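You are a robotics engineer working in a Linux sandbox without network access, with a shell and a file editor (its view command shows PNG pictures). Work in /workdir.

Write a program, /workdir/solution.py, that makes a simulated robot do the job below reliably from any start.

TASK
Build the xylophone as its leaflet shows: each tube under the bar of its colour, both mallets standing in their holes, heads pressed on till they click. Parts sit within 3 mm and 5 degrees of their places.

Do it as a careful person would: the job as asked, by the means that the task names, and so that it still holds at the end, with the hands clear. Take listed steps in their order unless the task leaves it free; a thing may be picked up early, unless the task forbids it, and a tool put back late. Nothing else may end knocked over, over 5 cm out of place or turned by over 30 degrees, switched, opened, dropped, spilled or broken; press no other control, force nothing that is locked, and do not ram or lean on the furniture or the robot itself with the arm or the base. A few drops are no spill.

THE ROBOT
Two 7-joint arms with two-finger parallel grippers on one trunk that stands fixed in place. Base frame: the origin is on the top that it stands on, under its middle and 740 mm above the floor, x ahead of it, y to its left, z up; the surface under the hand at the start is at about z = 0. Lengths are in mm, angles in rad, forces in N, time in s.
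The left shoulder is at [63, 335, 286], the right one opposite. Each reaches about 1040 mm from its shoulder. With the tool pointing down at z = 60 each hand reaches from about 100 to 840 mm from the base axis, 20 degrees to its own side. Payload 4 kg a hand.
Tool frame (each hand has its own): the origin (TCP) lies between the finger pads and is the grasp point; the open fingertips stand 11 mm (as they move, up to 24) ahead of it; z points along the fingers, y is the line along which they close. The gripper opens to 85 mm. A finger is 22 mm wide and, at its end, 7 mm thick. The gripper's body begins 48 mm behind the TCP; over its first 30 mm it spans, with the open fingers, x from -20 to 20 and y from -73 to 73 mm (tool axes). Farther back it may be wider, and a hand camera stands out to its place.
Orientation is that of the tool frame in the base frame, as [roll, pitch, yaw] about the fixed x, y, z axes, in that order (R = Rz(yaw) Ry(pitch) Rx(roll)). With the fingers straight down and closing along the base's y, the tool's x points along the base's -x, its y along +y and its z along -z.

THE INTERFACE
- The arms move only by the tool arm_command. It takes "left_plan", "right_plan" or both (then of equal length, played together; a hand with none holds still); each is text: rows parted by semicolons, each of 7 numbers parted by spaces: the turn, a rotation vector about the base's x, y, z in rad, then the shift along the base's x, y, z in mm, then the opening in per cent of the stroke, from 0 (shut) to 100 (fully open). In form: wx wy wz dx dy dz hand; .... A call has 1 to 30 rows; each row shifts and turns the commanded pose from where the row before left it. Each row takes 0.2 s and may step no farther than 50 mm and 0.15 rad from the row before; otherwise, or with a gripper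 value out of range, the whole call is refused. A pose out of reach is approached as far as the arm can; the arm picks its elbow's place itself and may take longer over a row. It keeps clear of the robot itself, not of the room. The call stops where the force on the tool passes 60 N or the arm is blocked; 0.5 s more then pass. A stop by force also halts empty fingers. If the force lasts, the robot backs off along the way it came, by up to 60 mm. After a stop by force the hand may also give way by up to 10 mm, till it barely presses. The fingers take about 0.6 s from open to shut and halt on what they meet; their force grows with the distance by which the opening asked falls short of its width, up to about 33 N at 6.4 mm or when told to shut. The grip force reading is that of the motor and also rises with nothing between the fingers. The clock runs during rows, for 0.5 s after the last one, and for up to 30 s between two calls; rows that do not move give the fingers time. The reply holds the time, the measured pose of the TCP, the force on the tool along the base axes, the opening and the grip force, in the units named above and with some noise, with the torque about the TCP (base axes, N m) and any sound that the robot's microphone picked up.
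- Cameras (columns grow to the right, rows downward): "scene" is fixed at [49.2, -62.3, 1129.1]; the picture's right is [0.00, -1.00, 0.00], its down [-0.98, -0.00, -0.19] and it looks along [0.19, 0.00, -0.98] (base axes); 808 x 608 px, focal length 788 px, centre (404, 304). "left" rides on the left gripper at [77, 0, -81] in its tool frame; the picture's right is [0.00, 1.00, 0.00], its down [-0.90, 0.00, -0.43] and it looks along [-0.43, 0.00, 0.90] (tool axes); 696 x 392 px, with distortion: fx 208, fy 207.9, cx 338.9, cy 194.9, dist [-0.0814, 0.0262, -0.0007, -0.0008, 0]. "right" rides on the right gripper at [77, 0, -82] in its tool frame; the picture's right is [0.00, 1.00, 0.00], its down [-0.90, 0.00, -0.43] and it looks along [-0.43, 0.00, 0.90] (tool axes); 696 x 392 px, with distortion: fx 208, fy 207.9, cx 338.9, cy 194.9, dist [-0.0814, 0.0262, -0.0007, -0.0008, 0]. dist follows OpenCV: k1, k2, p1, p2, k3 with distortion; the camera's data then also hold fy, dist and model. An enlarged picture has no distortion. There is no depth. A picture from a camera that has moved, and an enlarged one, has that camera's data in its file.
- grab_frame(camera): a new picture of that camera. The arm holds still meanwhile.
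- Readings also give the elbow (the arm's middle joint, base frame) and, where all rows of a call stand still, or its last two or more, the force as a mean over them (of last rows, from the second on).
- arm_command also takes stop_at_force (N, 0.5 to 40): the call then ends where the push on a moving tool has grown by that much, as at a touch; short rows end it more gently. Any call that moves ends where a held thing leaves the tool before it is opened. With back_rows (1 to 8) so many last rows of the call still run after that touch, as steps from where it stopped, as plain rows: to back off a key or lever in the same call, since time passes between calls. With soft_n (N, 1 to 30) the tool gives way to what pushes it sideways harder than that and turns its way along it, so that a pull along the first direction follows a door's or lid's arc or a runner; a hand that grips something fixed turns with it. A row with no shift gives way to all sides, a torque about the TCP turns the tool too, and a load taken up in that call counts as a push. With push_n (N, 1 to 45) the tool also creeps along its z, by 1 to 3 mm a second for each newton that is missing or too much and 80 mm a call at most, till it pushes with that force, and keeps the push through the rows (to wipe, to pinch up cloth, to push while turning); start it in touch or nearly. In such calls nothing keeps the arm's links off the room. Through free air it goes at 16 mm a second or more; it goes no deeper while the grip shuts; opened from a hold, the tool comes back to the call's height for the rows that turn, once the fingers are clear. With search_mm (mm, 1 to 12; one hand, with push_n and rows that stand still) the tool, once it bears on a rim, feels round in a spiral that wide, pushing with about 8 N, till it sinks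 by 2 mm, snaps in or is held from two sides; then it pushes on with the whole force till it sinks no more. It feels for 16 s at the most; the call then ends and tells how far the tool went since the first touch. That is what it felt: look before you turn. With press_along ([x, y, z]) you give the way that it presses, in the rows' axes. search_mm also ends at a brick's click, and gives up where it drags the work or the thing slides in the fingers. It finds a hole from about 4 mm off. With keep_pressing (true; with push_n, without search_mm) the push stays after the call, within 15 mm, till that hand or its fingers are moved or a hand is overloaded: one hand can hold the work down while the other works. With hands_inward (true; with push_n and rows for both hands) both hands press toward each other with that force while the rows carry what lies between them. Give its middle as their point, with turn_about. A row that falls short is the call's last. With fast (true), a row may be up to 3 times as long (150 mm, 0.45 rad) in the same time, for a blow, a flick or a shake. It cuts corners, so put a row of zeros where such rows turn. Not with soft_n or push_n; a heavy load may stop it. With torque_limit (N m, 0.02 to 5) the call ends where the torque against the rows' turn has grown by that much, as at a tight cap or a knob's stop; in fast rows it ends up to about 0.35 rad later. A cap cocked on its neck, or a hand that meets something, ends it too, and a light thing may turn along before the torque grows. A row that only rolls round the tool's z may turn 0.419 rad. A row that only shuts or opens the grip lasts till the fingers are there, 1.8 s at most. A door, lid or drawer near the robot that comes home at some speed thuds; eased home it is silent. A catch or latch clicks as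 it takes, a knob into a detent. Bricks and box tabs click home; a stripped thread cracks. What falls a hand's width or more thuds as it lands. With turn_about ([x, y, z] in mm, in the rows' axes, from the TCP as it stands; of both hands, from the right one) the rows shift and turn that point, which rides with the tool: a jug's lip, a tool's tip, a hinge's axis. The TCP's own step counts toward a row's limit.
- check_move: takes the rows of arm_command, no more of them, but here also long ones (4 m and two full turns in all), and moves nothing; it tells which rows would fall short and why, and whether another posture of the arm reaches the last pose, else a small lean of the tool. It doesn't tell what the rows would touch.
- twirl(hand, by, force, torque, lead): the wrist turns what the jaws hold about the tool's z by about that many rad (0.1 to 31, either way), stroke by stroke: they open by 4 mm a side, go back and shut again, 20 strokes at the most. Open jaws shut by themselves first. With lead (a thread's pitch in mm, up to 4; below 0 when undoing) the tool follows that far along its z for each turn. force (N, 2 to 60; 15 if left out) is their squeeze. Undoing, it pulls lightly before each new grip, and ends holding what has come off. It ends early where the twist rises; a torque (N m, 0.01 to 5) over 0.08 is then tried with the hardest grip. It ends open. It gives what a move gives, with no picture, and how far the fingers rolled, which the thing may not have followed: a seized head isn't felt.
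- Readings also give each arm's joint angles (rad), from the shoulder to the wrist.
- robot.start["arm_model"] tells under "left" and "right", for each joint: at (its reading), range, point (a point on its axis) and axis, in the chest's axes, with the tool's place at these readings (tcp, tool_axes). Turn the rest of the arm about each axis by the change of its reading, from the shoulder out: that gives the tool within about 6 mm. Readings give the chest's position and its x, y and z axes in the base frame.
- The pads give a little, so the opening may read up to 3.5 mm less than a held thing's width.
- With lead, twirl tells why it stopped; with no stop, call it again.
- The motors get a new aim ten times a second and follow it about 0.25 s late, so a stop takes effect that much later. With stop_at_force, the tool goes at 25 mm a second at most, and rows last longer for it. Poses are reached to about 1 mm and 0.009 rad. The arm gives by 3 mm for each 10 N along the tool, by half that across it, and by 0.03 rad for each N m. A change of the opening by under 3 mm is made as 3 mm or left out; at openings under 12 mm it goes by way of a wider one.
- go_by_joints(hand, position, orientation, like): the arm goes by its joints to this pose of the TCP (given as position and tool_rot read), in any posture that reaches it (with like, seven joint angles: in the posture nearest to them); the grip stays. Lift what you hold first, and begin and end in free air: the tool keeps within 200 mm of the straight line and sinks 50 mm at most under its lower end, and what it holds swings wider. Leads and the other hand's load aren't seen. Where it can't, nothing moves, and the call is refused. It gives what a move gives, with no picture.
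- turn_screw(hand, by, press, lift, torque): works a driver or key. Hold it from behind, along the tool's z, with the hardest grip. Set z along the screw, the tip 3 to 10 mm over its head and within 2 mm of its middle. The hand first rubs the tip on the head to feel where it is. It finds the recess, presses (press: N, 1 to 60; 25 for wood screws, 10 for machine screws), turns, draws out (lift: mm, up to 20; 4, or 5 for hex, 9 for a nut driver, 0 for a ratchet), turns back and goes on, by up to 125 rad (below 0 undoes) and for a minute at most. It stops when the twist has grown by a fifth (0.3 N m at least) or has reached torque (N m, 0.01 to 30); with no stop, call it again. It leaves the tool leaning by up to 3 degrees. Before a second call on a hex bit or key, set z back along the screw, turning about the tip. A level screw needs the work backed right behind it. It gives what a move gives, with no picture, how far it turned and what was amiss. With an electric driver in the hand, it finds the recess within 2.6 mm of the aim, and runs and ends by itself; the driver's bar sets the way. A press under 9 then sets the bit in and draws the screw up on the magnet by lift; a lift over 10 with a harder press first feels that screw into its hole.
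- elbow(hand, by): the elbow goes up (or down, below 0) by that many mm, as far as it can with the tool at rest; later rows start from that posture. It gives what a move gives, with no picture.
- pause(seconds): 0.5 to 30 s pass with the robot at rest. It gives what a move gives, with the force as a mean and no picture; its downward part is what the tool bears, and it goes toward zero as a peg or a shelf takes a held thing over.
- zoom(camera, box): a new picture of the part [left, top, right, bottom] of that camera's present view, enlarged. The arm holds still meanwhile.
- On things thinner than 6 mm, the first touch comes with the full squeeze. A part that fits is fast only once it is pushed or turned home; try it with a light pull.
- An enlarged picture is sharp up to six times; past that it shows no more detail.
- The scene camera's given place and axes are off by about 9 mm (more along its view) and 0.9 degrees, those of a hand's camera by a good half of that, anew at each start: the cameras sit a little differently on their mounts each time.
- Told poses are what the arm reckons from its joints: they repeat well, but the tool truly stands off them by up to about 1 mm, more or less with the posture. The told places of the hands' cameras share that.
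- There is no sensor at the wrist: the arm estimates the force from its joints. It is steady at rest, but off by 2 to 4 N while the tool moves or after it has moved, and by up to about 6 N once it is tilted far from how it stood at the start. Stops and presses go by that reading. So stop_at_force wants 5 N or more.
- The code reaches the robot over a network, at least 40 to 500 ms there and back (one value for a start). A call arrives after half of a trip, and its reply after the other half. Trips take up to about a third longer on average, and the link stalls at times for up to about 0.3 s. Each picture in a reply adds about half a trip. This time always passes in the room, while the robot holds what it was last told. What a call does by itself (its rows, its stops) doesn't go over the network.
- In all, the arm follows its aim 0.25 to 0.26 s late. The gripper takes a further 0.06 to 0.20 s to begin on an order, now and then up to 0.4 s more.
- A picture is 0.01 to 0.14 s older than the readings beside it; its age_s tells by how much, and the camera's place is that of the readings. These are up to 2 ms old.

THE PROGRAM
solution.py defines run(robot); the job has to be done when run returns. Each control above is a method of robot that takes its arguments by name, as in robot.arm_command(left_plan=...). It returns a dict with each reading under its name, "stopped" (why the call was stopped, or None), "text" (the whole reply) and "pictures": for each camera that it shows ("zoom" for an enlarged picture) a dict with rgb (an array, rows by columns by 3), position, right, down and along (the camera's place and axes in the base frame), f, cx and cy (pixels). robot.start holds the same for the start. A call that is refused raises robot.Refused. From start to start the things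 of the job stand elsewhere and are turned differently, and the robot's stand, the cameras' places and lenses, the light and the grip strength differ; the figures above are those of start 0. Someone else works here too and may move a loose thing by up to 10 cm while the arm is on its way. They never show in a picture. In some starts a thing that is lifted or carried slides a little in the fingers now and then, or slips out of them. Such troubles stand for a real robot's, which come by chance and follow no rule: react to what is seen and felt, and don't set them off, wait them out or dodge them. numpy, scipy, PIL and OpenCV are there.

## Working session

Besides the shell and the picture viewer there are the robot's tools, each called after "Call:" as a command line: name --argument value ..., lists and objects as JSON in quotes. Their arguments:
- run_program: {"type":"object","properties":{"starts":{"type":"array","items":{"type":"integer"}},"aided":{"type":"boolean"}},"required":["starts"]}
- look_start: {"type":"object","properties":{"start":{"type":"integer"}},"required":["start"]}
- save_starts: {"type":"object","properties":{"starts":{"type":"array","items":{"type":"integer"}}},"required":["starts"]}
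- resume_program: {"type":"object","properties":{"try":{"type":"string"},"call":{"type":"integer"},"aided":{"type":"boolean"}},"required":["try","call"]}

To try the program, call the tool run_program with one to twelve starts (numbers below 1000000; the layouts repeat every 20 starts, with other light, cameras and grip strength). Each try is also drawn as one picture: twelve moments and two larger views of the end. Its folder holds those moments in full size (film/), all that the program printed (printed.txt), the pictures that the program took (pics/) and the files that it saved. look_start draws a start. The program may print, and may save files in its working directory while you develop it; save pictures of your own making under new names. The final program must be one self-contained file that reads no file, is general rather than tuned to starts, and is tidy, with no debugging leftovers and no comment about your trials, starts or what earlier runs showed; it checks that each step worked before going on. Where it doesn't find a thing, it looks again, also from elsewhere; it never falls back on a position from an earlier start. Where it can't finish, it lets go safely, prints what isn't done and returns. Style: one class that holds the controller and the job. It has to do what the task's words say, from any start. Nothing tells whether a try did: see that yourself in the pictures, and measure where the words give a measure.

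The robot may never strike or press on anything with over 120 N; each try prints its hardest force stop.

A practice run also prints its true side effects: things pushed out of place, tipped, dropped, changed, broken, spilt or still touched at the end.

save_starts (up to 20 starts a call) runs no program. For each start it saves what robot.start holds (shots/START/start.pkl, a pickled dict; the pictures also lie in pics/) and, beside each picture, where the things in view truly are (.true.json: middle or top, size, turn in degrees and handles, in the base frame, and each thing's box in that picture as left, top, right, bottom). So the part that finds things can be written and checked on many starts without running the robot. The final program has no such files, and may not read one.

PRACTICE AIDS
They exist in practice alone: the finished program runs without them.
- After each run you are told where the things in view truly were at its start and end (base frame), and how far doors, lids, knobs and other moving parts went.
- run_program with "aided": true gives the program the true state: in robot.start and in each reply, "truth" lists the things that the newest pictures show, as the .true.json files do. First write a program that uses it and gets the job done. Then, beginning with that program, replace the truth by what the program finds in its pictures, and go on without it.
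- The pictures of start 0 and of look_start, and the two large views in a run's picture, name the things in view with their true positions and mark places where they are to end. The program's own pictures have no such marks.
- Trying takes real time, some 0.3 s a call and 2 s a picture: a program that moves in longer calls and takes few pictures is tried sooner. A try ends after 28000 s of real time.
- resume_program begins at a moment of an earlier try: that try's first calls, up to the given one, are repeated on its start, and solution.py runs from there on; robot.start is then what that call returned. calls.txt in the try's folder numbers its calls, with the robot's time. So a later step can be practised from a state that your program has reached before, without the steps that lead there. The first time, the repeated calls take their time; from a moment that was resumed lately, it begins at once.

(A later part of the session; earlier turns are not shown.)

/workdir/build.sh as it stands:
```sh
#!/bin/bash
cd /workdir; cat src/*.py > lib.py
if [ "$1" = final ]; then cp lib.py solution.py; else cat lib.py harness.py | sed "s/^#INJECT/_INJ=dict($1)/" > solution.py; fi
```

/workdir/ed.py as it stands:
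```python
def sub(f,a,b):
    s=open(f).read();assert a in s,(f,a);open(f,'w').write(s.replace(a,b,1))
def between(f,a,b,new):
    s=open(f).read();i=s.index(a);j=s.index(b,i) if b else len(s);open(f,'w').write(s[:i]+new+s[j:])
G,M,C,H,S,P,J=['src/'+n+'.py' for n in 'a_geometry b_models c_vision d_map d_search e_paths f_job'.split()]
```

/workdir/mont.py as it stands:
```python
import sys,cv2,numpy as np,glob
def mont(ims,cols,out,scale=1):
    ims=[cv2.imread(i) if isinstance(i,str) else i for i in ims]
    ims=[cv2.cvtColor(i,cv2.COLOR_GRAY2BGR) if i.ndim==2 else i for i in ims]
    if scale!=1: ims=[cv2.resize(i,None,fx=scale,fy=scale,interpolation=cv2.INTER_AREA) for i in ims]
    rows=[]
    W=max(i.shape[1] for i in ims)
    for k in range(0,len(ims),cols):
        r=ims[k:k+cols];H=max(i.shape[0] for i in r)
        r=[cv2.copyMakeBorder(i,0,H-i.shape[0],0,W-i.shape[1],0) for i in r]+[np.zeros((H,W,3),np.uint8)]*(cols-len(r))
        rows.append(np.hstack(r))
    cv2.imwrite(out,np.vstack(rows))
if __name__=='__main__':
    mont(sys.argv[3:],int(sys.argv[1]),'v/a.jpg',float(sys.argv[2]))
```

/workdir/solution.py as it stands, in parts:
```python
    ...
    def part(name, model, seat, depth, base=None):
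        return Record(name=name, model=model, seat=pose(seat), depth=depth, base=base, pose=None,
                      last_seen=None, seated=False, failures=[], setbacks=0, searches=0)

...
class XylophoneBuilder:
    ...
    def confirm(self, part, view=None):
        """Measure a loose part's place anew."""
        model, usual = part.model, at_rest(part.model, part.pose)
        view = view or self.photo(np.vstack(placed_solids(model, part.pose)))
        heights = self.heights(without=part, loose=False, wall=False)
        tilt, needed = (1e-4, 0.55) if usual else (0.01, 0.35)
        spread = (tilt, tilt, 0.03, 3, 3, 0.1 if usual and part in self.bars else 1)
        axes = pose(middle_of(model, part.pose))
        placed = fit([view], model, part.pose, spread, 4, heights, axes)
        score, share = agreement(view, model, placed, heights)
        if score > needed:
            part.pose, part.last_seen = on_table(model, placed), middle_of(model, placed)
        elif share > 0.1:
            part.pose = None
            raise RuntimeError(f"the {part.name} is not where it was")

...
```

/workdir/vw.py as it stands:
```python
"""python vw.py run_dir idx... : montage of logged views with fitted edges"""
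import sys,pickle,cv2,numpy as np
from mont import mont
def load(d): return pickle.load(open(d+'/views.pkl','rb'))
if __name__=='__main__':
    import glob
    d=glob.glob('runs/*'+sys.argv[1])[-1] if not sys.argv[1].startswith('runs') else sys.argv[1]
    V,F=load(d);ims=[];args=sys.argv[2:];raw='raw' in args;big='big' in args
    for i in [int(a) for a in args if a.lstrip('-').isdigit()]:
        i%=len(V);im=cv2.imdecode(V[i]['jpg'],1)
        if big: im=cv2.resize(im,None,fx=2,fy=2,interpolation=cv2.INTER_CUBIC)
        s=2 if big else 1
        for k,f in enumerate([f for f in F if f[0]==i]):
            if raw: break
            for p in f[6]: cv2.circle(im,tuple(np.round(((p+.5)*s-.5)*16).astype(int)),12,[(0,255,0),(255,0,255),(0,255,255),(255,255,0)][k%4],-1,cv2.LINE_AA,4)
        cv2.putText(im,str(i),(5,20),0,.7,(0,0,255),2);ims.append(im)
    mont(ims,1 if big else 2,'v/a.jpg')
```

```bash
cd /workdir && grep -h "fit confirm" runs/02[0-9]_start*/log.txt runs/03[0-3]_start*/log.txt | awk '{print $4,$(NF-1),$NF}' | python -c "
import sys,numpy as np,collections
D=collections.defaultdict(list)
for l in sys.stdin:
    k,a,b=l.split();D[k].append((float(a),float(b)))
for k,v in D.items():
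    v=np.array(v);v=v[v[:,1]>.1];print(k,len(v),np.histogram(v[:,0],[-1,0,.1,.2,.3,.35,.4,.45,.5,.55,.6,.65,.7,1.1])[0])
"; grep -h -E "fit confirm.*agree 0\.(3|4|5[0-4])" runs/02[0-9]_start*/log.txt runs/03[0-3]_start*/log.txt -H | grep -v head| cut -c1-170; python vw.py 033_start314 83 84
```

```text
tube 944 [  1  11   3   1   1   0   1   2   0   1   3   1 919]
bar 1146 [   0   11    2    7    0    0    2    5    2    2    4    7 1104]
stick 371 [  0   1   0   0   0   0   0   0   0   0   2   6 362]
head 431 [  0   2   3   8   1   2   3   2  15  20  11  25 339]
runs/022_start242/log.txt: 504.1   fit confirm bar view81 at [377.4 298.   14.9] d [ 0.     0.001 -0.01 ] [-1.   0.4  0.1] agree 0.49 1.00
runs/022_start242/log.txt: 506.1   fit confirm bar view82 at [377.1 297.2  15. ] d [-0.     0.002 -0.002] [-0.3 -0.9  0.2] agree 0.46 1.00
runs/022_start242/log.txt: 508.3   fit confirm bar view83 at [376.4 296.5  14.9] d [0.001 0.002 0.   ] [-0.6 -0.6 -0.1] agree 0.43 1.00
runs/024_start254/log.txt: 525.9   fit confirm bar view88 at [197.6   8.2   0. ] d [ 0.    -0.    -0.002] [0.4 0.1 0. ] agree 0.40 1.00
runs/025_start259/log.txt: 597.1   fit confirm bar view94 at [379.   77.6 112.9] d [-0.     0.003 -0.005] [-1.   0.2 -0.1] agree 0.51 0.79
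runs/025_start259/log.txt: 599.3   fit confirm bar view95 at [379.9  77.3 112.8] d [ 0.     0.001 -0.002] [ 0.9 -0.3 -0. ] agree 0.51 0.67
runs/026_start259/log.txt: 785.6   fit confirm bar view131 at [394.8  82.  112.2] d [ 0.     0.    -0.004] [-1.3 -0.7  0.2] agree 0.48 0.66
runs/028_start283/log.txt: 360.8   fit confirm tube view47 at [ 225.3 -458.6    9.7] d [ 0.    -0.     0.004] [-0.7  1.8 -0. ] agree 0.30 0.76
runs/028_start285/log.txt: 232.8   fit confirm tube view23 at [ 456.3 -240.1   11.8] d [0.    0.    0.004] [0.8 1.3 0. ] agree 0.49 1.00
runs/028_start285/log.txt: 235.7   fit confirm tube view24 at [ 456.1 -239.    11.7] d [0.001 0.    0.021] [-0.2  1.1 -0.1] agree 0.45 1.00
runs/028_start285/log.txt: 238.6   fit confirm tube view25 at [ 455.9 -239.9   11.7] d [ 0.001 -0.     0.001] [-0.3 -0.9 -0.1] agree 0.42 0.78
runs/033_start314/log.txt: 530.6   fit confirm bar view84 at [196.9   6.9   0. ] d [ 0. -0.  0.] [0.8 0.4 0. ] agree 0.49 1.00
runs/033_start314/log.txt: 567.8   fit confirm bar view90 at [196.8   7.    0. ] d [ 0.    -0.    -0.002] [0.6 0.4 0. ] agree 0.47 0.97
```

View /workdir/v/a.jpg

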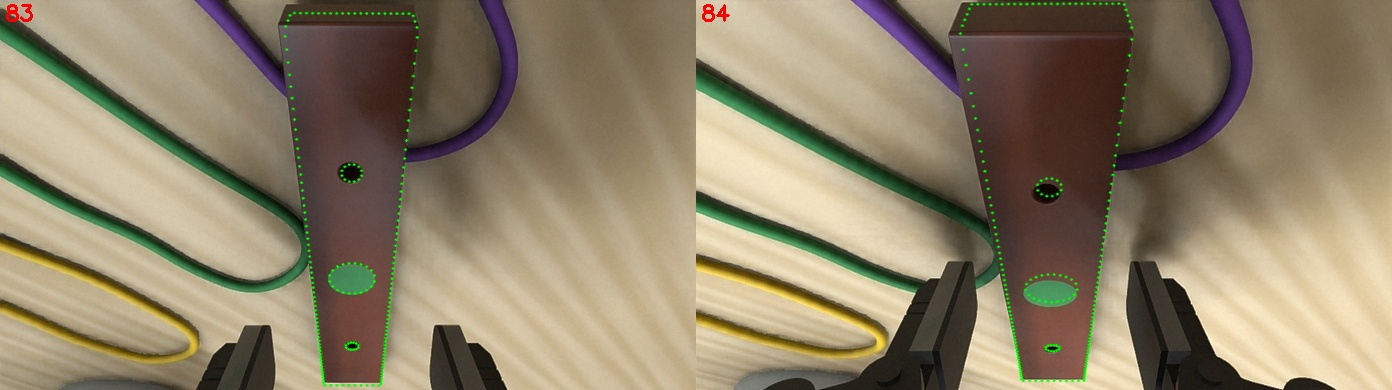

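```bash
cd /workdir && cat > p6.py <<'EOF'
from ed import *
sub(J,'''        tilt, needed = (1e-4, 0.55) if usual else (0.01, 0.35)
        spread = (tilt, tilt, 0.03, 3, 3, 0.1 if usual and part in self.bars else 1)
''','''        tilt = 1e-4 if usual else 0.01
        spread = (tilt, tilt, 0.03, 3, 3, 0.1 if usual and part in self.bars else 1)
''')
sub(J,'''        if score > needed:
            part.pose, part.last_seen = on_table''','''        if score > (0.55 if usual and part not in self.bars else 0.35):
            part.pose, part.last_seen = on_table''')
EOF
python p6.py && ./build.sh final && python lint.py && awk 'length>100' solution.py; cp -r src old/src_034; md5sum solution.py; cat ends.py
```

```text
unused top {'run'}
unused methods {'__init__'}
undefined self set() unused self set() clash set()
unused local supposing {'self'}
[]
2222b50374576e85e0e18af4b04322d6  solution.py
import sys,pickle,glob,cv2,numpy as np
from mont import mont
import lib
sys.modules['solution']=lib
ims=[]
for d in sorted(glob.glob('runs/%s_start*'%sys.argv[1])):
    ps=sorted(glob.glob(d+'/pics/*zoom*.png'))
    if not ps: continue
    im=cv2.imread(ps[-2]);im=cv2.resize(im,(520,293));cv2.putText(im,d[-8:],(5,20),0,.7,(0,0,255),2);ims.append(im)
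mont(ims,3,'v/a.jpg')
```

Call:
run_program --starts '[1000,1001,1002,1003,1004,1005,1006,1007,1008,1009]'

```text
start 1000: the program ran to its end; ended at 752 s after 435 calls; force stops 0; side effects: none; picture: runs/034_start1000/film.png
truly, at the start (base frame, mm): red resonator tube middle [317.0, -357.0, 37.0], turned -146.0 degrees; red-dot bar middle [351.0, 202.0, 6.0], turned -90.0 degrees; orange resonator tube middle [182.0, -164.0, 33.0], turned 13.0 degrees; orange-dot bar middle [404.0, 72.0, 6.0], turned -80.0 degrees; yellow resonator tube middle [278.0, -203.0, 29.0], turned 1.0 degrees; yellow-dot bar middle [501.0, 320.0, 6.0], turned -74.0 degrees; green resonator tube middle [205.0, -76.0, 24.0], turned -167.0 degrees; green-dot bar middle [342.0, 150.0, 6.0], turned -95.0 degrees; blue resonator tube middle [480.0, -178.0, 21.0], turned 116.0 degrees; blue-dot bar middle [398.0, 249.0, 6.0], turned -89.0 degrees; mallet stick middle [371.0, -416.0, 19.0], turned -93.0 degrees; mallet stick middle [368.0, -464.0, 19.0], turned -94.0 degrees; mallet head middle [413.0, -296.0, 12.0], turned -75.0 degrees; mallet head middle [488.0, -480.0, 12.0], turned -35.0 degrees; stick rest middle [370.0, -440.0, 10.0], turned -94.0 degrees; xylophone leaflet middle [615.0, -120.0, 133.0], turned -91.0 degrees
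truly, at the end (base frame, mm): red resonator tube middle [378.0, -5.0, 51.0], turned 64.0 degrees; red-dot bar middle [379.0, -5.0, 100.0], turned -90.0 degrees; orange resonator tube middle [379.0, -47.0, 55.0], turned -16.0 degrees; orange-dot bar middle [379.0, -47.0, 100.0], turned -90.0 degrees; yellow resonator tube middle [378.0, -89.0, 59.0], turned -30.0 degrees; yellow-dot bar middle [378.0, -89.0, 100.0], turned -90.0 degrees; green resonator tube middle [378.0, -131.0, 64.0], turned -156.0 degrees; green-dot bar middle [379.0, -131.0, 100.0], turned -90.0 degrees; blue resonator tube middle [378.0, -173.0, 67.0], turned 85.0 degrees; blue-dot bar middle [377.0, -172.0, 100.0], turned 90.0 degrees; mallet stick middle [410.0, -225.0, 116.0], turned 123.0 degrees; mallet stick middle [346.0, -224.0, 116.0], turned 154.0 degrees; mallet head middle [410.0, -225.0, 199.0], turned 0.0 degrees; mallet head middle [346.0, -224.0, 199.0], turned -6.0 degrees; brown pizza-style box right front ear middle [127.0, -701.0, 2.0], turned to -0.0 degrees (shut 90.0, open 0.0); brown pizza-style box inner wall middle [245.0, -641.0, 2.0], turned to -0.0 degrees (shut 90.0, open 0.0)
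truly, parts that move: brown pizza-style box right front ear turns from 90 (shut) to 0 (open) degrees: -0 at the start, -0 to -0 on the way, -0 at the end; brown pizza-style box inner wall turns from 90 (shut) to 0 (open) degrees: -0 at the start, -0 to -0 on the way, -0 at the end; brown pizza-style box left front ear turns from 90 (shut) to 0 (open) degrees: -0 at the start, -0 to -0 on the way, -0 at the end; brown pizza-style box wall top turns from 90 (shut) to 0 (open) degrees: -0 at the start, -0 to -0 on the way, -0 at the end
Setback: the green tube is not where it was.
The xylophone is built.

start 1001: the program ran to its end; ended at 728 s after 445 calls; force stops 0; side effects: none; picture: runs/034_start1001/film.png
truly, at the start (base frame, mm): red resonator tube middle [463.0, -208.0, 37.0], turned -100.0 degrees; red-dot bar middle [214.0, 34.0, 6.0], turned 0.0 degrees; orange resonator tube middle [207.0, -371.0, 33.0], turned -45.0 degrees; orange-dot bar middle [392.0, 172.0, 6.0], turned -87.0 degrees; yellow resonator tube middle [495.0, -140.0, 29.0], turned -11.0 degrees; yellow-dot bar middle [403.0, 396.0, 6.0], turned -68.0 degrees; green resonator tube middle [364.0, -233.0, 24.0], turned -124.0 degrees; green-dot bar middle [384.0, 228.0, 6.0], turned -90.0 degrees; blue resonator tube middle [188.0, -255.0, 21.0], turned -62.0 degrees; blue-dot bar middle [425.0, 297.0, 6.0], turned -70.0 degrees; mallet stick middle [429.0, -338.0, 19.0], turned -121.0 degrees; mallet stick middle [404.0, -380.0, 19.0], turned -121.0 degrees; mallet head middle [486.0, -78.0, 12.0], turned -133.0 degrees; mallet head middle [301.0, -184.0, 12.0], turned -170.0 degrees; xylophone leaflet middle [627.0, 4.0, 133.0], turned -89.0 degrees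; xylophone frame middle [378.0, -10.0, 57.0], turned -90.0 degrees
truly, at the end (base frame, mm): red resonator tube middle [378.0, 95.0, 51.0], turned -102.0 degrees; red-dot bar middle [379.0, 95.0, 100.0], turned 90.0 degrees; orange resonator tube middle [378.0, 54.0, 55.0], turned 179.0 degrees; orange-dot bar middle [379.0, 53.0, 100.0], turned -90.0 degrees; yellow resonator tube middle [378.0, 11.0, 59.0], turned -23.0 degrees; yellow-dot bar middle [379.0, 11.0, 100.0], turned -90.0 degrees; green resonator tube middle [378.0, -31.0, 64.0], turned -126.0 degrees; green-dot bar middle [378.0, -30.0, 100.0], turned -90.0 degrees; blue resonator tube middle [379.0, -73.0, 67.0], turned -74.0 degrees; blue-dot bar middle [378.0, -73.0, 100.0], turned -90.0 degrees; mallet stick middle [347.0, -124.0, 116.0], turned 179.0 degrees; mallet stick middle [411.0, -125.0, 116.0], turned 61.0 degrees; mallet head middle [347.0, -124.0, 199.0], turned 123.0 degrees; mallet head middle [411.0, -125.0, 199.0], turned -44.0 degrees; brown pizza-style box right front ear middle [127.0, -601.0, 2.0], turned to -0.0 degrees (shut 90.0, open 0.0); brown pizza-style box right side middle [127.0, -703.0, 2.0], turned to 0.0 degrees (shut 90.0, open 0.0)
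truly, parts that move: brown pizza-style box right front ear turns from 90 (shut) to 0 (open) degrees: -0 at the start, -0 to -0 on the way, -0 at the end; brown pizza-style box right side turns from 90 (shut) to 0 (open) degrees: 0 at the start, 0 to 0 on the way, 0 at the end; brown pizza-style box left front ear turns from 90 (shut) to 0 (open) degrees: -0 at the start, -0 to -0 on the way, -0 at the end; brown pizza-style box front wall turns from 90 (shut) to 0 (open) degrees: -0 at the start, -0 to -0 on the way, -0 at the end; brown pizza-style box wall top turns from 90 (shut) to 0 (open) degrees: -0 at the start, -0 to -0 on the way, -0 at the end; brown pizza-style box inner wall turns from 90 (shut) to 0 (open) degrees: -0 at the start, -0 to -0 on the way, -0 at the end
Setback: the red bar slipped out.
The xylophone is built.

start 1002: the program ran to its end; ended at 621 s after 428 calls; force stops 0; side effects: none; picture: runs/034_start1002/film.png
truly, at the start (base frame, mm): red resonator tube middle [211.0, -265.0, 37.0], turned -58.0 degrees; red-dot bar middle [337.0, 284.0, 6.0], turned -81.0 degrees; orange resonator tube middle [240.0, -34.0, 33.0], turned 11.0 degrees; orange-dot bar middle [151.0, 26.0, 6.0], turned 156.0 degrees; yellow resonator tube middle [318.0, -236.0, 29.0], turned 141.0 degrees; yellow-dot bar middle [439.0, 428.0, 6.0], turned -99.0 degrees; green resonator tube middle [422.0, -221.0, 24.0], turned 175.0 degrees; green-dot bar middle [381.0, 205.0, 6.0], turned 96.0 degrees; blue resonator tube middle [477.0, 109.0, 21.0], turned -98.0 degrees; blue-dot bar middle [540.0, 280.0, 6.0], turned 100.0 degrees; mallet stick middle [346.0, -334.0, 19.0], turned -58.0 degrees; mallet stick middle [371.0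, -376.0, 19.0], turned -59.0 degrees; mallet head middle [213.0, -112.0, 12.0], turned -29.0 degrees; mallet head middle [277.0, 101.0, 12.0], turned 4.0 degrees; xylophone frame middle [378.0, -10.0, 57.0], turned -90.0 degrees; xylophone leaflet middle [631.0, -18.0, 133.0], turned -90.0 degrees
truly, at the end (base frame, mm): red resonator tube middle [378.0, 95.0, 51.0], turned -177.0 degrees; red-dot bar middle [378.0, 95.0, 100.0], turned -90.0 degrees; orange resonator tube middle [378.0, 53.0, 55.0], turned 15.0 degrees; orange-dot bar middle [379.0, 53.0, 100.0], turned -90.0 degrees; yellow resonator tube middle [378.0, 11.0, 59.0], turned 138.0 degrees; yellow-dot bar middle [378.0, 11.0, 100.0], turned -90.0 degrees; green resonator tube middle [378.0, -31.0, 64.0], turned 174.0 degrees; green-dot bar middle [378.0, -30.0, 100.0], turned 90.0 degrees; blue resonator tube middle [378.0, -73.0, 67.0], turned -129.0 degrees; blue-dot bar middle [379.0, -73.0, 100.0], turned 90.0 degrees; mallet stick middle [345.0, -125.0, 116.0], turned 156.0 degrees; mallet stick middle [410.0, -124.0, 116.0], turned 155.0 degrees; mallet head middle [345.0, -125.0, 199.0], turned -59.0 degrees; mallet head middle [410.0, -124.0, 199.0], turned -101.0 degrees; brown pizza-style box right front ear middle [127.0, -601.0, 2.0], turned to -0.0 degrees (shut 90.0, open 0.0); brown pizza-style box right side middle [127.0, -703.0, 2.0], turned to 0.0 degrees (shut 90.0, open 0.0)
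truly, parts that move: brown pizza-style box right front ear turns from 90 (shut) to 0 (open) degrees: -0 at the start, -0 to -0 on the way, -0 at the end; brown pizza-style box right side turns from 90 (shut) to 0 (open) degrees: 0 at the start, 0 to 0 on the way, 0 at the end; brown pizza-style box left front ear turns from 90 (shut) to 0 (open) degrees: -0 at the start, -0 to -0 on the way, -0 at the end; brown pizza-style box front wall turns from 90 (shut) to 0 (open) degrees: -0 at the start, -0 to -0 on the way, -0 at the end; brown pizza-style box wall top turns from 90 (shut) to 0 (open) degrees: -0 at the start, -0 to -0 on the way, -0 at the end; brown pizza-style box inner wall turns from 90 (shut) to 0 (open) degrees: -0 at the start, -0 to -0 on the way, -0 at the end
The xylophone is built.

start 1003: the program ran to its end; ended at 762 s after 412 calls; force stops 0; side effects: none; picture: runs/034_start1003/film.png
truly, at the start (base frame, mm): red resonator tube middle [149.0, -619.0, 37.0], turned -51.0 degrees; red-dot bar middle [305.0, -104.0, 6.0], turned -94.0 degrees; orange resonator tube middle [219.0, -479.0, 33.0], turned -8.0 degrees; orange-dot bar middle [262.0, -227.0, 6.0], turned -99.0 degrees; yellow resonator tube middle [297.0, -644.0, 29.0], turned -96.0 degrees; yellow-dot bar middle [370.0, 31.0, 6.0], turned 86.0 degrees; green resonator tube middle [198.0, -298.0, 24.0], turned -127.0 degrees; green-dot bar middle [348.0, -167.0, 6.0], turned -91.0 degrees; blue resonator tube middle [247.0, -645.0, 21.0], turned 78.0 degrees; blue-dot bar middle [362.0, -39.0, 6.0], turned -84.0 degrees; mallet stick middle [463.0, -754.0, 19.0], turned -106.0 degrees; mallet stick middle [450.0, -801.0, 19.0], turned -106.0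 degrees; mallet head middle [350.0, -742.0, 12.0], turned 97.0 degrees; mallet head middle [213.0, -593.0, 12.0], turned -57.0 degrees; blue patch lead middle [432.0, 129.0, 3.0]; xylophone frame middle [328.0, -410.0, 57.0], turned -90.0 degrees
truly, at the end (base frame, mm): red resonator tube middle [329.0, -305.0, 51.0], turned -38.0 degrees; red-dot bar middle [329.0, -305.0, 100.0], turned -90.0 degrees; orange resonator tube middle [328.0, -347.0, 55.0], turned -31.0 degrees; orange-dot bar middle [328.0, -347.0, 100.0], turned -90.0 degrees; yellow resonator tube middle [328.0, -389.0, 59.0], turned -90.0 degrees; yellow-dot bar middle [329.0, -389.0, 100.0], turned 90.0 degrees; green resonator tube middle [328.0, -431.0, 64.0], turned -108.0 degrees; green-dot bar middle [328.0, -431.0, 100.0], turned -91.0 degrees; blue resonator tube middle [329.0, -473.0, 67.0], turned 76.0 degrees; blue-dot bar middle [329.0, -473.0, 100.0], turned -90.0 degrees; mallet stick middle [297.0, -526.0, 116.0], turned 10.0 degrees; mallet stick middle [360.0, -525.0, 116.0], turned -27.0 degrees; mallet head middle [360.0, -525.0, 199.0], turned 126.0 degrees; mallet head middle [297.0, -526.0, 199.0], turned -58.0 degrees
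truly, parts that move: brown pizza-style box inner wall turns from 90 (shut) to 0 (open) degrees: -0 at the start, -0 to -0 on the way, -0 at the end; brown pizza-style box left front ear turns from 90 (shut) to 0 (open) degrees: -0 at the start, -0 to -0 on the way, -0 at the end
The xylophone is built.

start 1004: the program ran to its end; ended at 1643 s after 790 calls; force stops 0; side effects: none; picture: runs/034_start1004/film.png
truly, at the start (base frame, mm): red resonator tube middle [432.0, -223.0, 37.0], turned 6.0 degrees; red-dot bar middle [357.0, 345.0, 6.0], turned -93.0 degrees; orange resonator tube middle [358.0, -236.0, 33.0], turned 99.0 degrees; orange-dot bar middle [82.0, 120.0, 6.0], turned 112.0 degrees; yellow resonator tube middle [223.0, 101.0, 29.0], turned 71.0 degrees; yellow-dot bar middle [478.0, 469.0, 6.0], turned -84.0 degrees; green resonator tube middle [368.0, -154.0, 24.0], turned -15.0 degrees; green-dot bar middle [255.0, 239.0, 6.0], turned 116.0 degrees; blue resonator tube middle [129.0, 19.0, 21.0], turned -148.0 degrees; blue-dot bar middle [268.0, 432.0, 6.0], turned -64.0 degrees; mallet stick middle [411.0, -297.0, 19.0], turned -96.0 degrees; mallet stick middle [406.0, -346.0, 19.0], turned -96.0 degrees; mallet head middle [186.0, -115.0, 12.0], turned -112.0 degrees; mallet head middle [235.0, -148.0, 12.0], turned -107.0 degrees; xylophone leaflet middle [570.0, 51.0, 133.0], turned -89.0 degrees; xylophone frame middle [328.0, 40.0, 57.0], turned -90.0 degrees
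truly, at the end (base frame, mm): red resonator tube middle [328.0, 145.0, 51.0], turned 8.0 degrees; red-dot bar middle [329.0, 145.0, 100.0], turned -90.0 degrees; orange resonator tube middle [329.0, 102.0, 55.0], turned 101.0 degrees; orange-dot bar middle [329.0, 102.0, 100.0], turned 90.0 degrees; yellow resonator tube middle [329.0, 60.0, 59.0], turned 14.0 degrees; yellow-dot bar middle [328.0, 62.0, 100.0], turned -90.0 degrees; green resonator tube middle [328.0, 19.0, 64.0], turned -15.0 degrees; green-dot bar middle [329.0, 19.0, 100.0], turned 90.0 degrees; blue resonator tube middle [328.0, -23.0, 67.0], turned -105.0 degrees; blue-dot bar middle [329.0, -23.0, 100.0], turned -90.0 degrees; mallet stick middle [296.0, -75.0, 116.0], turned 41.0 degrees; mallet stick middle [361.0, -75.0, 116.0], turned 35.0 degrees; mallet head middle [296.0, -75.0, 199.0], turned 9.0 degrees; mallet head middle [235.0, -148.0, 12.0], turned -107.0 degrees; yellow plug middle [173.0, 674.0, 6.0], turned 148.0 degrees; yellow plug middle [213.0, 674.0, 6.0], turned 17.0 degrees
truly, parts that move: brown pizza-style box right side turns from 90 (shut) to 0 (open) degrees: 0 at the start, 0 to 0 on the way, 0 at the end; brown pizza-style box left side turns from 90 (shut) to 0 (open) degrees: 0 at the start, 0 to 0 on the way, 0 at the end; brown pizza-style box left front ear turns from 90 (shut) to 0 (open) degrees: -0 at the start, -0 to -0 on the way, -0 at the end; brown pizza-style box front wall turns from 90 (shut) to 0 (open) degrees: -0 at the start, -0 to -0 on the way, -0 at the end; brown pizza-style box inner wall turns from 90 (shut) to 0 (open) degrees: -0 at the start, -0 to -0 on the way, -0 at the end; brown pizza-style box wall top turns from 90 (shut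) to 0 (open) degrees: -0 at the start, -0 to -0 on the way, -0 at the end; brown pizza-style box left back ear turns from 90 (shut) to 0 (open) degrees: 0 at the start, 0 to 0 on the way, 0 at the end
Setback: the first head is not where it was.
Setback: it found no way there; nothing moved.
Setback: the fingers touched something beside the first head.
Setback: the first head is not where it was.
Setback: the fingers touched something beside the first head.
Setback: the first head is not where it was.
Setback: the first head is not where it was.
Setback: it found no way there; nothing moved.
Setback: the first head is not where it was.
Setback: the fingers touched something beside the first head.
Setback: the first head is not where it was.
Not in place: first head.

start 1005: the program ran to its end; ended at 609 s after 417 calls; force stops 0; side effects: none; picture: runs/034_start1005/film.png
truly, at the start (base frame, mm): red resonator tube middle [371.0, -429.0, 37.0], turned 104.0 degrees; red-dot bar middle [365.0, 277.0, 6.0], turned -96.0 degrees; orange resonator tube middle [488.0, -29.0, 33.0], turned 65.0 degrees; orange-dot bar middle [221.0, -55.0, 6.0], turned -163.0 degrees; yellow resonator tube middle [552.0, -192.0, 29.0], turned 12.0 degrees; yellow-dot bar middle [428.0, 406.0, 6.0], turned -83.0 degrees; green resonator tube middle [139.0, -172.0, 24.0], turned -146.0 degrees; green-dot bar middle [310.0, 204.0, 6.0], turned -100.0 degrees; blue resonator tube middle [418.0, -229.0, 21.0], turned -104.0 degrees; blue-dot bar middle [417.0, 338.0, 6.0], turned -96.0 degrees; mallet stick middle [408.0, -326.0, 19.0], turned -90.0 degrees; mallet stick middle [408.0, -374.0, 19.0], turned -90.0 degrees; mallet head middle [356.0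, -218.0, 12.0], turned 37.0 degrees; mallet head middle [254.0, -195.0, 12.0], turned -9.0 degrees; xylophone leaflet middle [625.0, 60.0, 133.0], turned -90.0 degrees; xylophone frame middle [378.0, -10.0, 57.0], turned -90.0 degrees
truly, at the end (base frame, mm): red resonator tube middle [378.0, 95.0, 51.0], turned 180.0 degrees; red-dot bar middle [378.0, 95.0, 100.0], turned -89.0 degrees; orange resonator tube middle [378.0, 53.0, 55.0], turned 96.0 degrees; orange-dot bar middle [378.0, 53.0, 100.0], turned -90.0 degrees; yellow resonator tube middle [377.0, 11.0, 59.0], turned 14.0 degrees; yellow-dot bar middle [379.0, 11.0, 100.0], turned -90.0 degrees; green resonator tube middle [378.0, -31.0, 64.0], turned -114.0 degrees; green-dot bar middle [378.0, -31.0, 100.0], turned -90.0 degrees; blue resonator tube middle [378.0, -73.0, 67.0], turned -75.0 degrees; blue-dot bar middle [378.0, -73.0, 100.0], turned -90.0 degrees; mallet stick middle [346.0, -125.0, 116.0], turned 175.0 degrees; mallet stick middle [410.0, -126.0, 116.0], turned 50.0 degrees; mallet head middle [410.0, -126.0, 199.0], turned 68.0 degrees; mallet head middle [346.0, -124.0, 199.0], turned 66.0 degrees; brown pizza-style box right front ear middle [127.0, -601.0, 2.0], turned to -0.0 degrees (shut 90.0, open 0.0); yellow plug middle [223.0, 624.0, 6.0], turned 148.0 degrees
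truly, parts that move: brown pizza-style box right front ear turns from 90 (shut) to 0 (open) degrees: -0 at the start, -0 to -0 on the way, -0 at the end; brown pizza-style box right side turns from 90 (shut) to 0 (open) degrees: 0 at the start, 0 to 0 on the way, 0 at the end; brown pizza-style box left front ear turns from 90 (shut) to 0 (open) degrees: -0 at the start, -0 to -0 on the way, -0 at the end; brown pizza-style box front wall turns from 90 (shut) to 0 (open) degrees: -0 at the start, -0 to -0 on the way, -0 at the end; brown pizza-style box wall top turns from 90 (shut) to 0 (open) degrees: -0 at the start, -0 to -0 on the way, -0 at the end; brown pizza-style box inner wall turns from 90 (shut) to 0 (open) degrees: -0 at the start, -0 to -0 on the way, -0 at the end
Setback: the yellow bar slipped out.
The xylophone is built.

start 1006: the program ran to its end; ended at 661 s after 408 calls; force stops 0; side effects: none; picture: runs/034_start1006/film.png
truly, at the start (base frame, mm): red resonator tube middle [372.0, -349.0, 37.0], turned 121.0 degrees; red-dot bar middle [410.0, 192.0, 6.0], turned -92.0 degrees; orange resonator tube middle [407.0, -296.0, 33.0], turned 99.0 degrees; orange-dot bar middle [411.0, 83.0, 6.0], turned -89.0 degrees; yellow resonator tube middle [272.0, -74.0, 29.0], turned 39.0 degrees; yellow-dot bar middle [406.0, 304.0, 6.0], turned -87.0 degrees; green resonator tube middle [207.0, -166.0, 24.0], turned 46.0 degrees; green-dot bar middle [367.0, 137.0, 6.0], turned -86.0 degrees; blue resonator tube middle [487.0, 6.0, 21.0], turned -142.0 degrees; blue-dot bar middle [379.0, 249.0, 6.0], turned -85.0 degrees; mallet stick middle [433.0, -431.0, 19.0], turned -83.0 degrees; mallet stick middle [439.0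, -479.0, 19.0], turned -83.0 degrees; mallet head middle [538.0, -366.0, 12.0], turned 46.0 degrees; mallet head middle [324.0, -508.0, 12.0], turned -94.0 degrees; xylophone frame middle [378.0, -110.0, 57.0], turned -90.0 degrees; xylophone leaflet middle [632.0, -110.0, 133.0], turned -90.0 degrees
truly, at the end (base frame, mm): red resonator tube middle [378.0, -4.0, 51.0], turned -179.0 degrees; red-dot bar middle [379.0, -5.0, 100.0], turned -90.0 degrees; orange resonator tube middle [378.0, -47.0, 55.0], turned -8.0 degrees; orange-dot bar middle [379.0, -48.0, 100.0], turned -90.0 degrees; yellow resonator tube middle [378.0, -89.0, 59.0], turned -9.0 degrees; yellow-dot bar middle [379.0, -89.0, 100.0], turned -90.0 degrees; green resonator tube middle [378.0, -130.0, 64.0], turned 62.0 degrees; green-dot bar middle [379.0, -131.0, 100.0], turned -90.0 degrees; blue resonator tube middle [378.0, -173.0, 67.0], turned -159.0 degrees; blue-dot bar middle [378.0, -173.0, 100.0], turned -90.0 degrees; mallet stick middle [347.0, -224.0, 116.0], turned 176.0 degrees; mallet stick middle [410.0, -225.0, 116.0], turned 130.0 degrees; mallet head middle [410.0, -225.0, 199.0], turned 1.0 degrees; mallet head middle [347.0, -224.0, 199.0], turned -69.0 degrees; brown pizza-style box right front ear middle [127.0, -701.0, 2.0], turned to -0.0 degrees (shut 90.0, open 0.0); brown pizza-style box inner wall middle [245.0, -641.0, 2.0], turned to -0.0 degrees (shut 90.0, open 0.0)
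truly, parts that move: brown pizza-style box right front ear turns from 90 (shut) to 0 (open) degrees: -0 at the start, -0 to -0 on the way, -0 at the end; brown pizza-style box inner wall turns from 90 (shut) to 0 (open) degrees: -0 at the start, -0 to -0 on the way, -0 at the end; brown pizza-style box left front ear turns from 90 (shut) to 0 (open) degrees: -0 at the start, -0 to -0 on the way, -0 at the end
The xylophone is built.

start 1007: the program ran to its end; ended at 742 s after 428 calls; force stops 0; side effects: none; picture: runs/034_start1007/film.png
truly, at the start (base frame, mm): red resonator tube middle [376.0, -258.0, 37.0], turned -170.0 degrees; red-dot bar middle [438.0, 238.0, 6.0], turned -90.0 degrees; orange resonator tube middle [192.0, -420.0, 33.0], turned -157.0 degrees; orange-dot bar middle [151.0, -65.0, 6.0], turned 127.0 degrees; yellow resonator tube middle [142.0, -205.0, 29.0], turned 12.0 degrees; yellow-dot bar middle [450.0, 364.0, 6.0], turned -92.0 degrees; green resonator tube middle [300.0, -272.0, 24.0], turned 161.0 degrees; green-dot bar middle [258.0, 127.0, 6.0], turned -73.0 degrees; blue resonator tube middle [576.0, -338.0, 21.0], turned 102.0 degrees; blue-dot bar middle [237.0, 261.0, 6.0], turned -90.0 degrees; mallet stick middle [339.0, -373.0, 19.0], turned -76.0 degrees; mallet stick middle [350.0, -420.0, 19.0], turned -77.0 degrees; mallet head middle [212.0, -192.0, 12.0], turned 59.0 degrees; mallet head middle [221.0, -292.0, 12.0], turned -43.0 degrees; xylophone leaflet middle [535.0, -78.0, 133.0], turned -84.0 degrees; stick rest middle [344.0, -397.0, 10.0], turned -76.0 degrees
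truly, at the end (base frame, mm): red resonator tube middle [327.0, 45.0, 51.0], turned -127.0 degrees; red-dot bar middle [328.0, 45.0, 100.0], turned -89.0 degrees; orange resonator tube middle [328.0, 3.0, 55.0], turned -40.0 degrees; orange-dot bar middle [329.0, 3.0, 100.0], turned -90.0 degrees; yellow resonator tube middle [328.0, -39.0, 59.0], turned 2.0 degrees; yellow-dot bar middle [329.0, -39.0, 100.0], turned -89.0 degrees; green resonator tube middle [327.0, -81.0, 64.0], turned 176.0 degrees; green-dot bar middle [328.0, -81.0, 100.0], turned -90.0 degrees; blue-dot bar middle [328.0, -123.0, 100.0], turned -90.0 degrees; mallet stick middle [360.0, -174.0, 116.0], turned 165.0 degrees; mallet stick middle [297.0, -175.0, 116.0], turned 154.0 degrees; mallet head middle [297.0, -175.0, 199.0], turned -46.0 degrees; mallet head middle [360.0, -174.0, 199.0], turned -29.0 degrees; brown pizza-style box front wall middle [195.0, -650.0, 2.0], turned to -0.0 degrees (shut 90.0, open 0.0); brown pizza-style box wall top middle [195.0, -620.0, 2.0], turned to -0.0 degrees (shut 90.0, open 0.0); yellow plug middle [173.0, 574.0, 6.0], turned 148.0 degrees
truly, parts that move: brown pizza-style box front wall turns from 90 (shut) to 0 (open) degrees: -0 at the start, -0 to -0 on the way, -0 at the end; brown pizza-style box left front ear turns from 90 (shut) to 0 (open) degrees: -0 at the start, -0 to -0 on the way, -0 at the end; brown pizza-style box wall top turns from 90 (shut) to 0 (open) degrees: -0 at the start, -0 to -0 on the way, -0 at the end; brown pizza-style box inner wall turns from 90 (shut) to 0 (open) degrees: -0 at the start, -0 to -0 on the way, -0 at the end
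Setback: the blue tube is not where it was.
The xylophone is built.

start 1008: the program ran to its end; ended at 589 s after 391 calls; force stops 0; side effects: none; picture: runs/034_start1008/film.png
truly, at the start (base frame, mm): red resonator tube middle [201.0, -675.0, 37.0], turned -89.0 degrees; red-dot bar middle [384.0, -7.0, 6.0], turned -88.0 degrees; orange resonator tube middle [393.0, -512.0, 33.0], turned 81.0 degrees; orange-dot bar middle [219.0, -128.0, 6.0], turned 98.0 degrees; yellow resonator tube middle [267.0, -499.0, 29.0], turned -160.0 degrees; yellow-dot bar middle [357.0, 128.0, 6.0], turned -87.0 degrees; green resonator tube middle [173.0, -265.0, 24.0], turned -142.0 degrees; green-dot bar middle [353.0, -60.0, 6.0], turned -87.0 degrees; blue resonator tube middle [318.0, -715.0, 21.0], turned 59.0 degrees; blue-dot bar middle [349.0, 61.0, 6.0], turned -89.0 degrees; mallet stick middle [357.0, -602.0, 19.0], turned -79.0 degrees; mallet stick middle [366.0, -649.0, 19.0], turned -80.0 degrees; mallet head middle [449.0, -707.0, 12.0], turned -100.0 degrees; mallet head middle [230.0, -599.0, 12.0], turned 44.0 degrees; stick rest middle [361.0, -625.0, 10.0], turned -79.0 degrees; xylophone frame middle [328.0, -310.0, 57.0], turned -90.0 degrees
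truly, at the end (base frame, mm): red resonator tube middle [328.0, -204.0, 51.0], turned 45.0 degrees; red-dot bar middle [329.0, -206.0, 100.0], turned -90.0 degrees; orange resonator tube middle [329.0, -247.0, 55.0], turned 167.0 degrees; orange-dot bar middle [329.0, -248.0, 100.0], turned 90.0 degrees; yellow resonator tube middle [328.0, -289.0, 59.0], turned -53.0 degrees; yellow-dot bar middle [329.0, -289.0, 100.0], turned -89.0 degrees; green resonator tube middle [329.0, -331.0, 64.0], turned -167.0 degrees; green-dot bar middle [329.0, -332.0, 100.0], turned -90.0 degrees; blue resonator tube middle [329.0, -373.0, 67.0], turned 104.0 degrees; blue-dot bar middle [329.0, -373.0, 100.0], turned -90.0 degrees; mallet stick middle [361.0, -425.0, 116.0], turned 58.0 degrees; mallet stick middle [297.0, -424.0, 116.0], turned -1.0 degrees; mallet head middle [361.0, -425.0, 199.0], turned 170.0 degrees; mallet head middle [297.0, -424.0, 199.0], turned 88.0 degrees; brown pizza-style box inner wall middle [195.0, -841.0, 2.0], turned to -0.0 degrees (shut 90.0, open 0.0); stick rest middle [361.0, -626.0, 10.0], turned -80.0 degrees
truly, parts that move: brown pizza-style box inner wall turns from 90 (shut) to 0 (open) degrees: -0 at the start, -0 to -0 on the way, -0 at the end; brown pizza-style box left front ear turns from 90 (shut) to 0 (open) degrees: -0 at the start, -0 to -0 on the way, -0 at the end
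The xylophone is built.

start 1009: the program ran to its end; ended at 664 s after 437 calls; force stops 0; side effects: none; picture: runs/034_start1009/film.png
truly, at the start (base frame, mm): red resonator tube middle [603.0, -374.0, 37.0], turned -6.0 degrees; red-dot bar middle [298.0, 192.0, 6.0], turned -84.0 degrees; orange resonator tube middle [165.0, -371.0, 33.0], turned 152.0 degrees; orange-dot bar middle [159.0, -22.0, 6.0], turned 1.0 degrees; yellow resonator tube middle [421.0, -333.0, 29.0], turned -3.0 degrees; yellow-dot bar middle [486.0, 319.0, 6.0], turned -93.0 degrees; green resonator tube middle [241.0, -73.0, 24.0], turned 29.0 degrees; green-dot bar middle [375.0, 85.0, 6.0], turned -109.0 degrees; blue resonator tube middle [267.0, -313.0, 21.0], turned -92.0 degrees; blue-dot bar middle [394.0, 265.0, 6.0], turned -86.0 degrees; mallet stick middle [428.0, -429.0, 19.0], turned -76.0 degrees; mallet stick middle [441.0, -476.0, 19.0], turned -76.0 degrees; mallet head middle [168.0, -245.0, 12.0], turned 31.0 degrees; mallet head middle [331.0, -333.0, 12.0], turned 117.0 degrees; stick rest middle [434.0, -453.0, 10.0], turned -76.0 degrees; xylophone leaflet middle [615.0, -112.0, 133.0], turned -91.0 degrees
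truly, at the end (base frame, mm): red resonator tube middle [378.0, -5.0, 51.0], turned 135.0 degrees; red-dot bar middle [379.0, -6.0, 100.0], turned -90.0 degrees; orange resonator tube middle [378.0, -46.0, 55.0], turned -106.0 degrees; orange-dot bar middle [379.0, -47.0, 100.0], turned 90.0 degrees; yellow resonator tube middle [378.0, -89.0, 59.0], turned 39.0 degrees; yellow-dot bar middle [379.0, -89.0, 100.0], turned -90.0 degrees; green resonator tube middle [378.0, -130.0, 64.0], turned 29.0 degrees; green-dot bar middle [378.0, -131.0, 100.0], turned -90.0 degrees; blue resonator tube middle [378.0, -173.0, 67.0], turned 0.0 degrees; blue-dot bar middle [378.0, -173.0, 100.0], turned 89.0 degrees; mallet stick middle [410.0, -224.0, 116.0], turned 165.0 degrees; mallet stick middle [347.0, -224.0, 116.0], turned 152.0 degrees; mallet head middle [410.0, -224.0, 199.0], turned 1.0 degrees; mallet head middle [347.0, -224.0, 199.0], turned 162.0 degrees; brown pizza-style box right front ear middle [127.0, -701.0, 2.0], turned to -0.0 degrees (shut 90.0, open 0.0); brown pizza-style box inner wall middle [245.0, -641.0, 2.0], turned to -0.0 degrees (shut 90.0, open 0.0)
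truly, parts that move: brown pizza-style box right front ear turns from 90 (shut) to 0 (open) degrees: -0 at the start, -0 to -0 on the way, -0 at the end; brown pizza-style box inner wall turns from 90 (shut) to 0 (open) degrees: -0 at the start, -0 to -0 on the way, -0 at the end; brown pizza-style box left front ear turns from 90 (shut) to 0 (open) degrees: -0 at the start, -0 to -0 on the way, -0 at the end
Setback: the green tube is not where it was.
The xylophone is built.
```

```bash
cd /workdir; ls runs/034_start1004/pics | grep png | sed -n '88,135p' | tr '\n' ' '; cat mont.py; ls runs/034_start1004/pics | wc -l
```

```text
346_zoom.png 355_zoom.png 357_zoom.png 359_zoom.png 368_zoom.png 371_zoom.png 378_zoom.png 383_zoom.png 386_zoom.png 390_zoom.png 394_zoom.png 397_zoom.png 400_zoom.png 403_zoom.png 407_zoom.png 410_zoom.png 414_zoom.png 417_zoom.png 420_zoom.png 424_zoom.png 428_zoom.png 432_zoom.png 436_zoom.png 439_zoom.png 442_zoom.png 447_zoom.png 453_zoom.png 457_zoom.png 461_zoom.png 464_zoom.png 467_zoom.png 470_zoom.png 473_zoom.png 476_zoom.png 481_zoom.png 484_zoom.png 487_zoom.png 494_zoom.png 497_zoom.png 501_zoom.png 504_zoom.png 508_zoom.png 511_zoom.png 514_zoom.png 517_zoom.png 523_zoom.png 526_zoom.png 535_zoom.png import sys,cv2,numpy as np,glob
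def mont(ims,cols,out,scale=1):
    ims=[cv2.imread(i) if isinstance(i,str) else i for i in ims]
    ims=[cv2.cvtColor(i,cv2.COLOR_GRAY2BGR) if i.ndim==2 else i for i in ims]
    if scale!=1: ims=[cv2.resize(i,None,fx=scale,fy=scale,interpolation=cv2.INTER_AREA) for i in ims]
    rows=[]
    W=max(i.shape[1] for i in ims)
    for k in range(0,len(ims),cols):
        r=ims[k:k+cols];H=max(i.shape[0] for i in r)
        r=[cv2.copyMakeBorder(i,0,H-i.shape[0],0,W-i.shape[1],0) for i in r]+[np.zeros((H,W,3),np.uint8)]*(cols-len(r))
        rows.append(np.hstack(r))
    cv2.imwrite(out,np.vstack(rows))
if __name__=='__main__':
    mont(sys.argv[3:],int(sys.argv[1]),'v/a.jpg',float(sys.argv[2]))
394
```

View /workdir/runs/034_start1004/film.png

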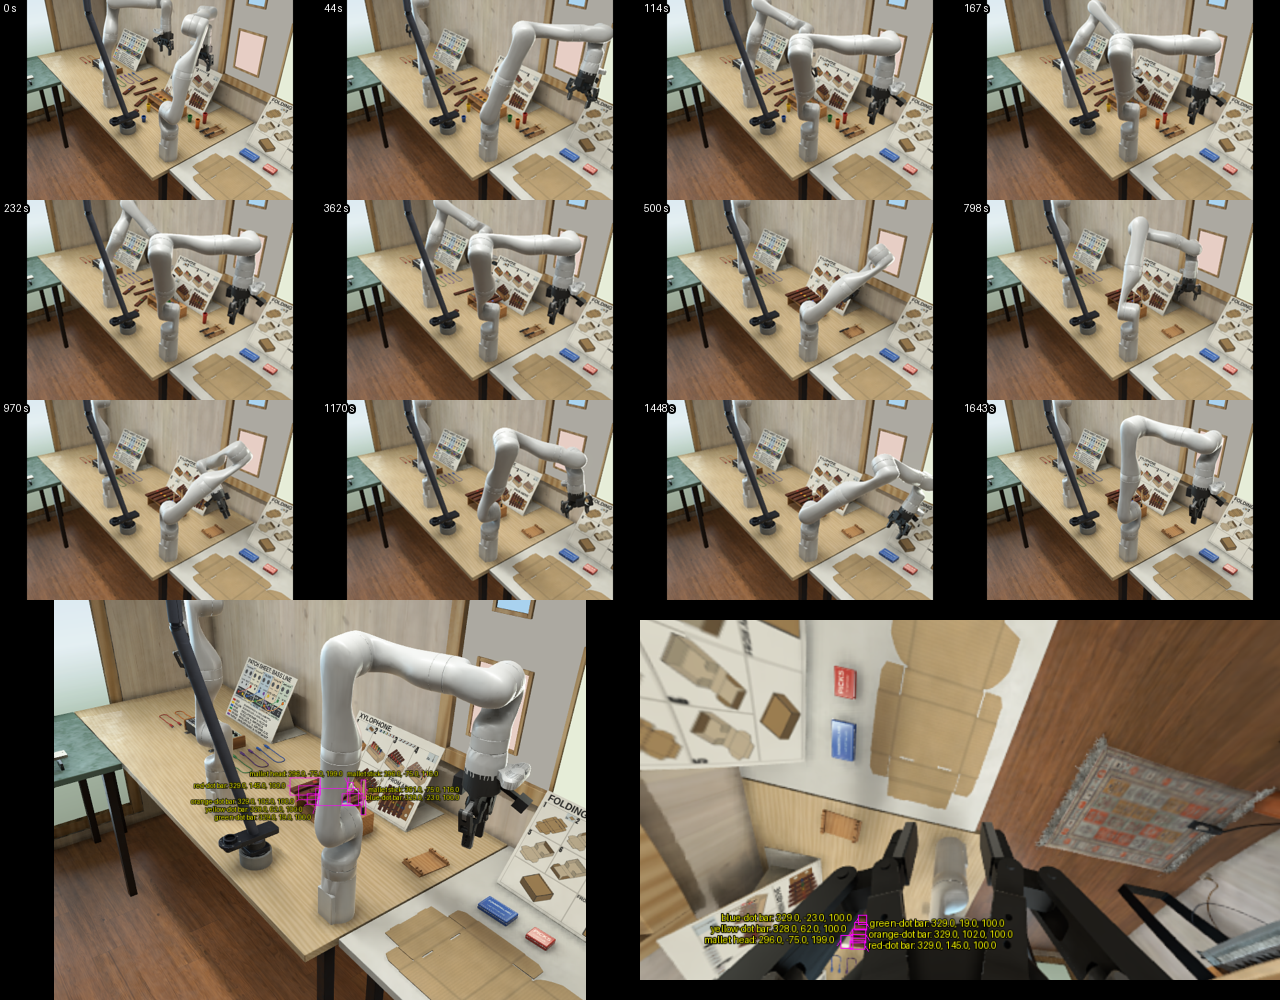

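```bash
cd /workdir && python - <<'EOF'
import cv2,glob
from mont import mont
ims=[]
for n in '359 368 371 378 383 386 390 394 397 400 403 407 410 414 417 420 424 428 432 436 439 442 447 453 457 461 464 467'.split():
    im=cv2.resize(cv2.imread(f'runs/034_start1004/pics/{n}_zoom.png'),(400,225));cv2.putText(im,n,(5,20),0,.7,(0,0,255),2);ims.append(im)
mont(ims,4,'v/a.jpg')
EOF
./build.sh
```

```text
(no output)
```

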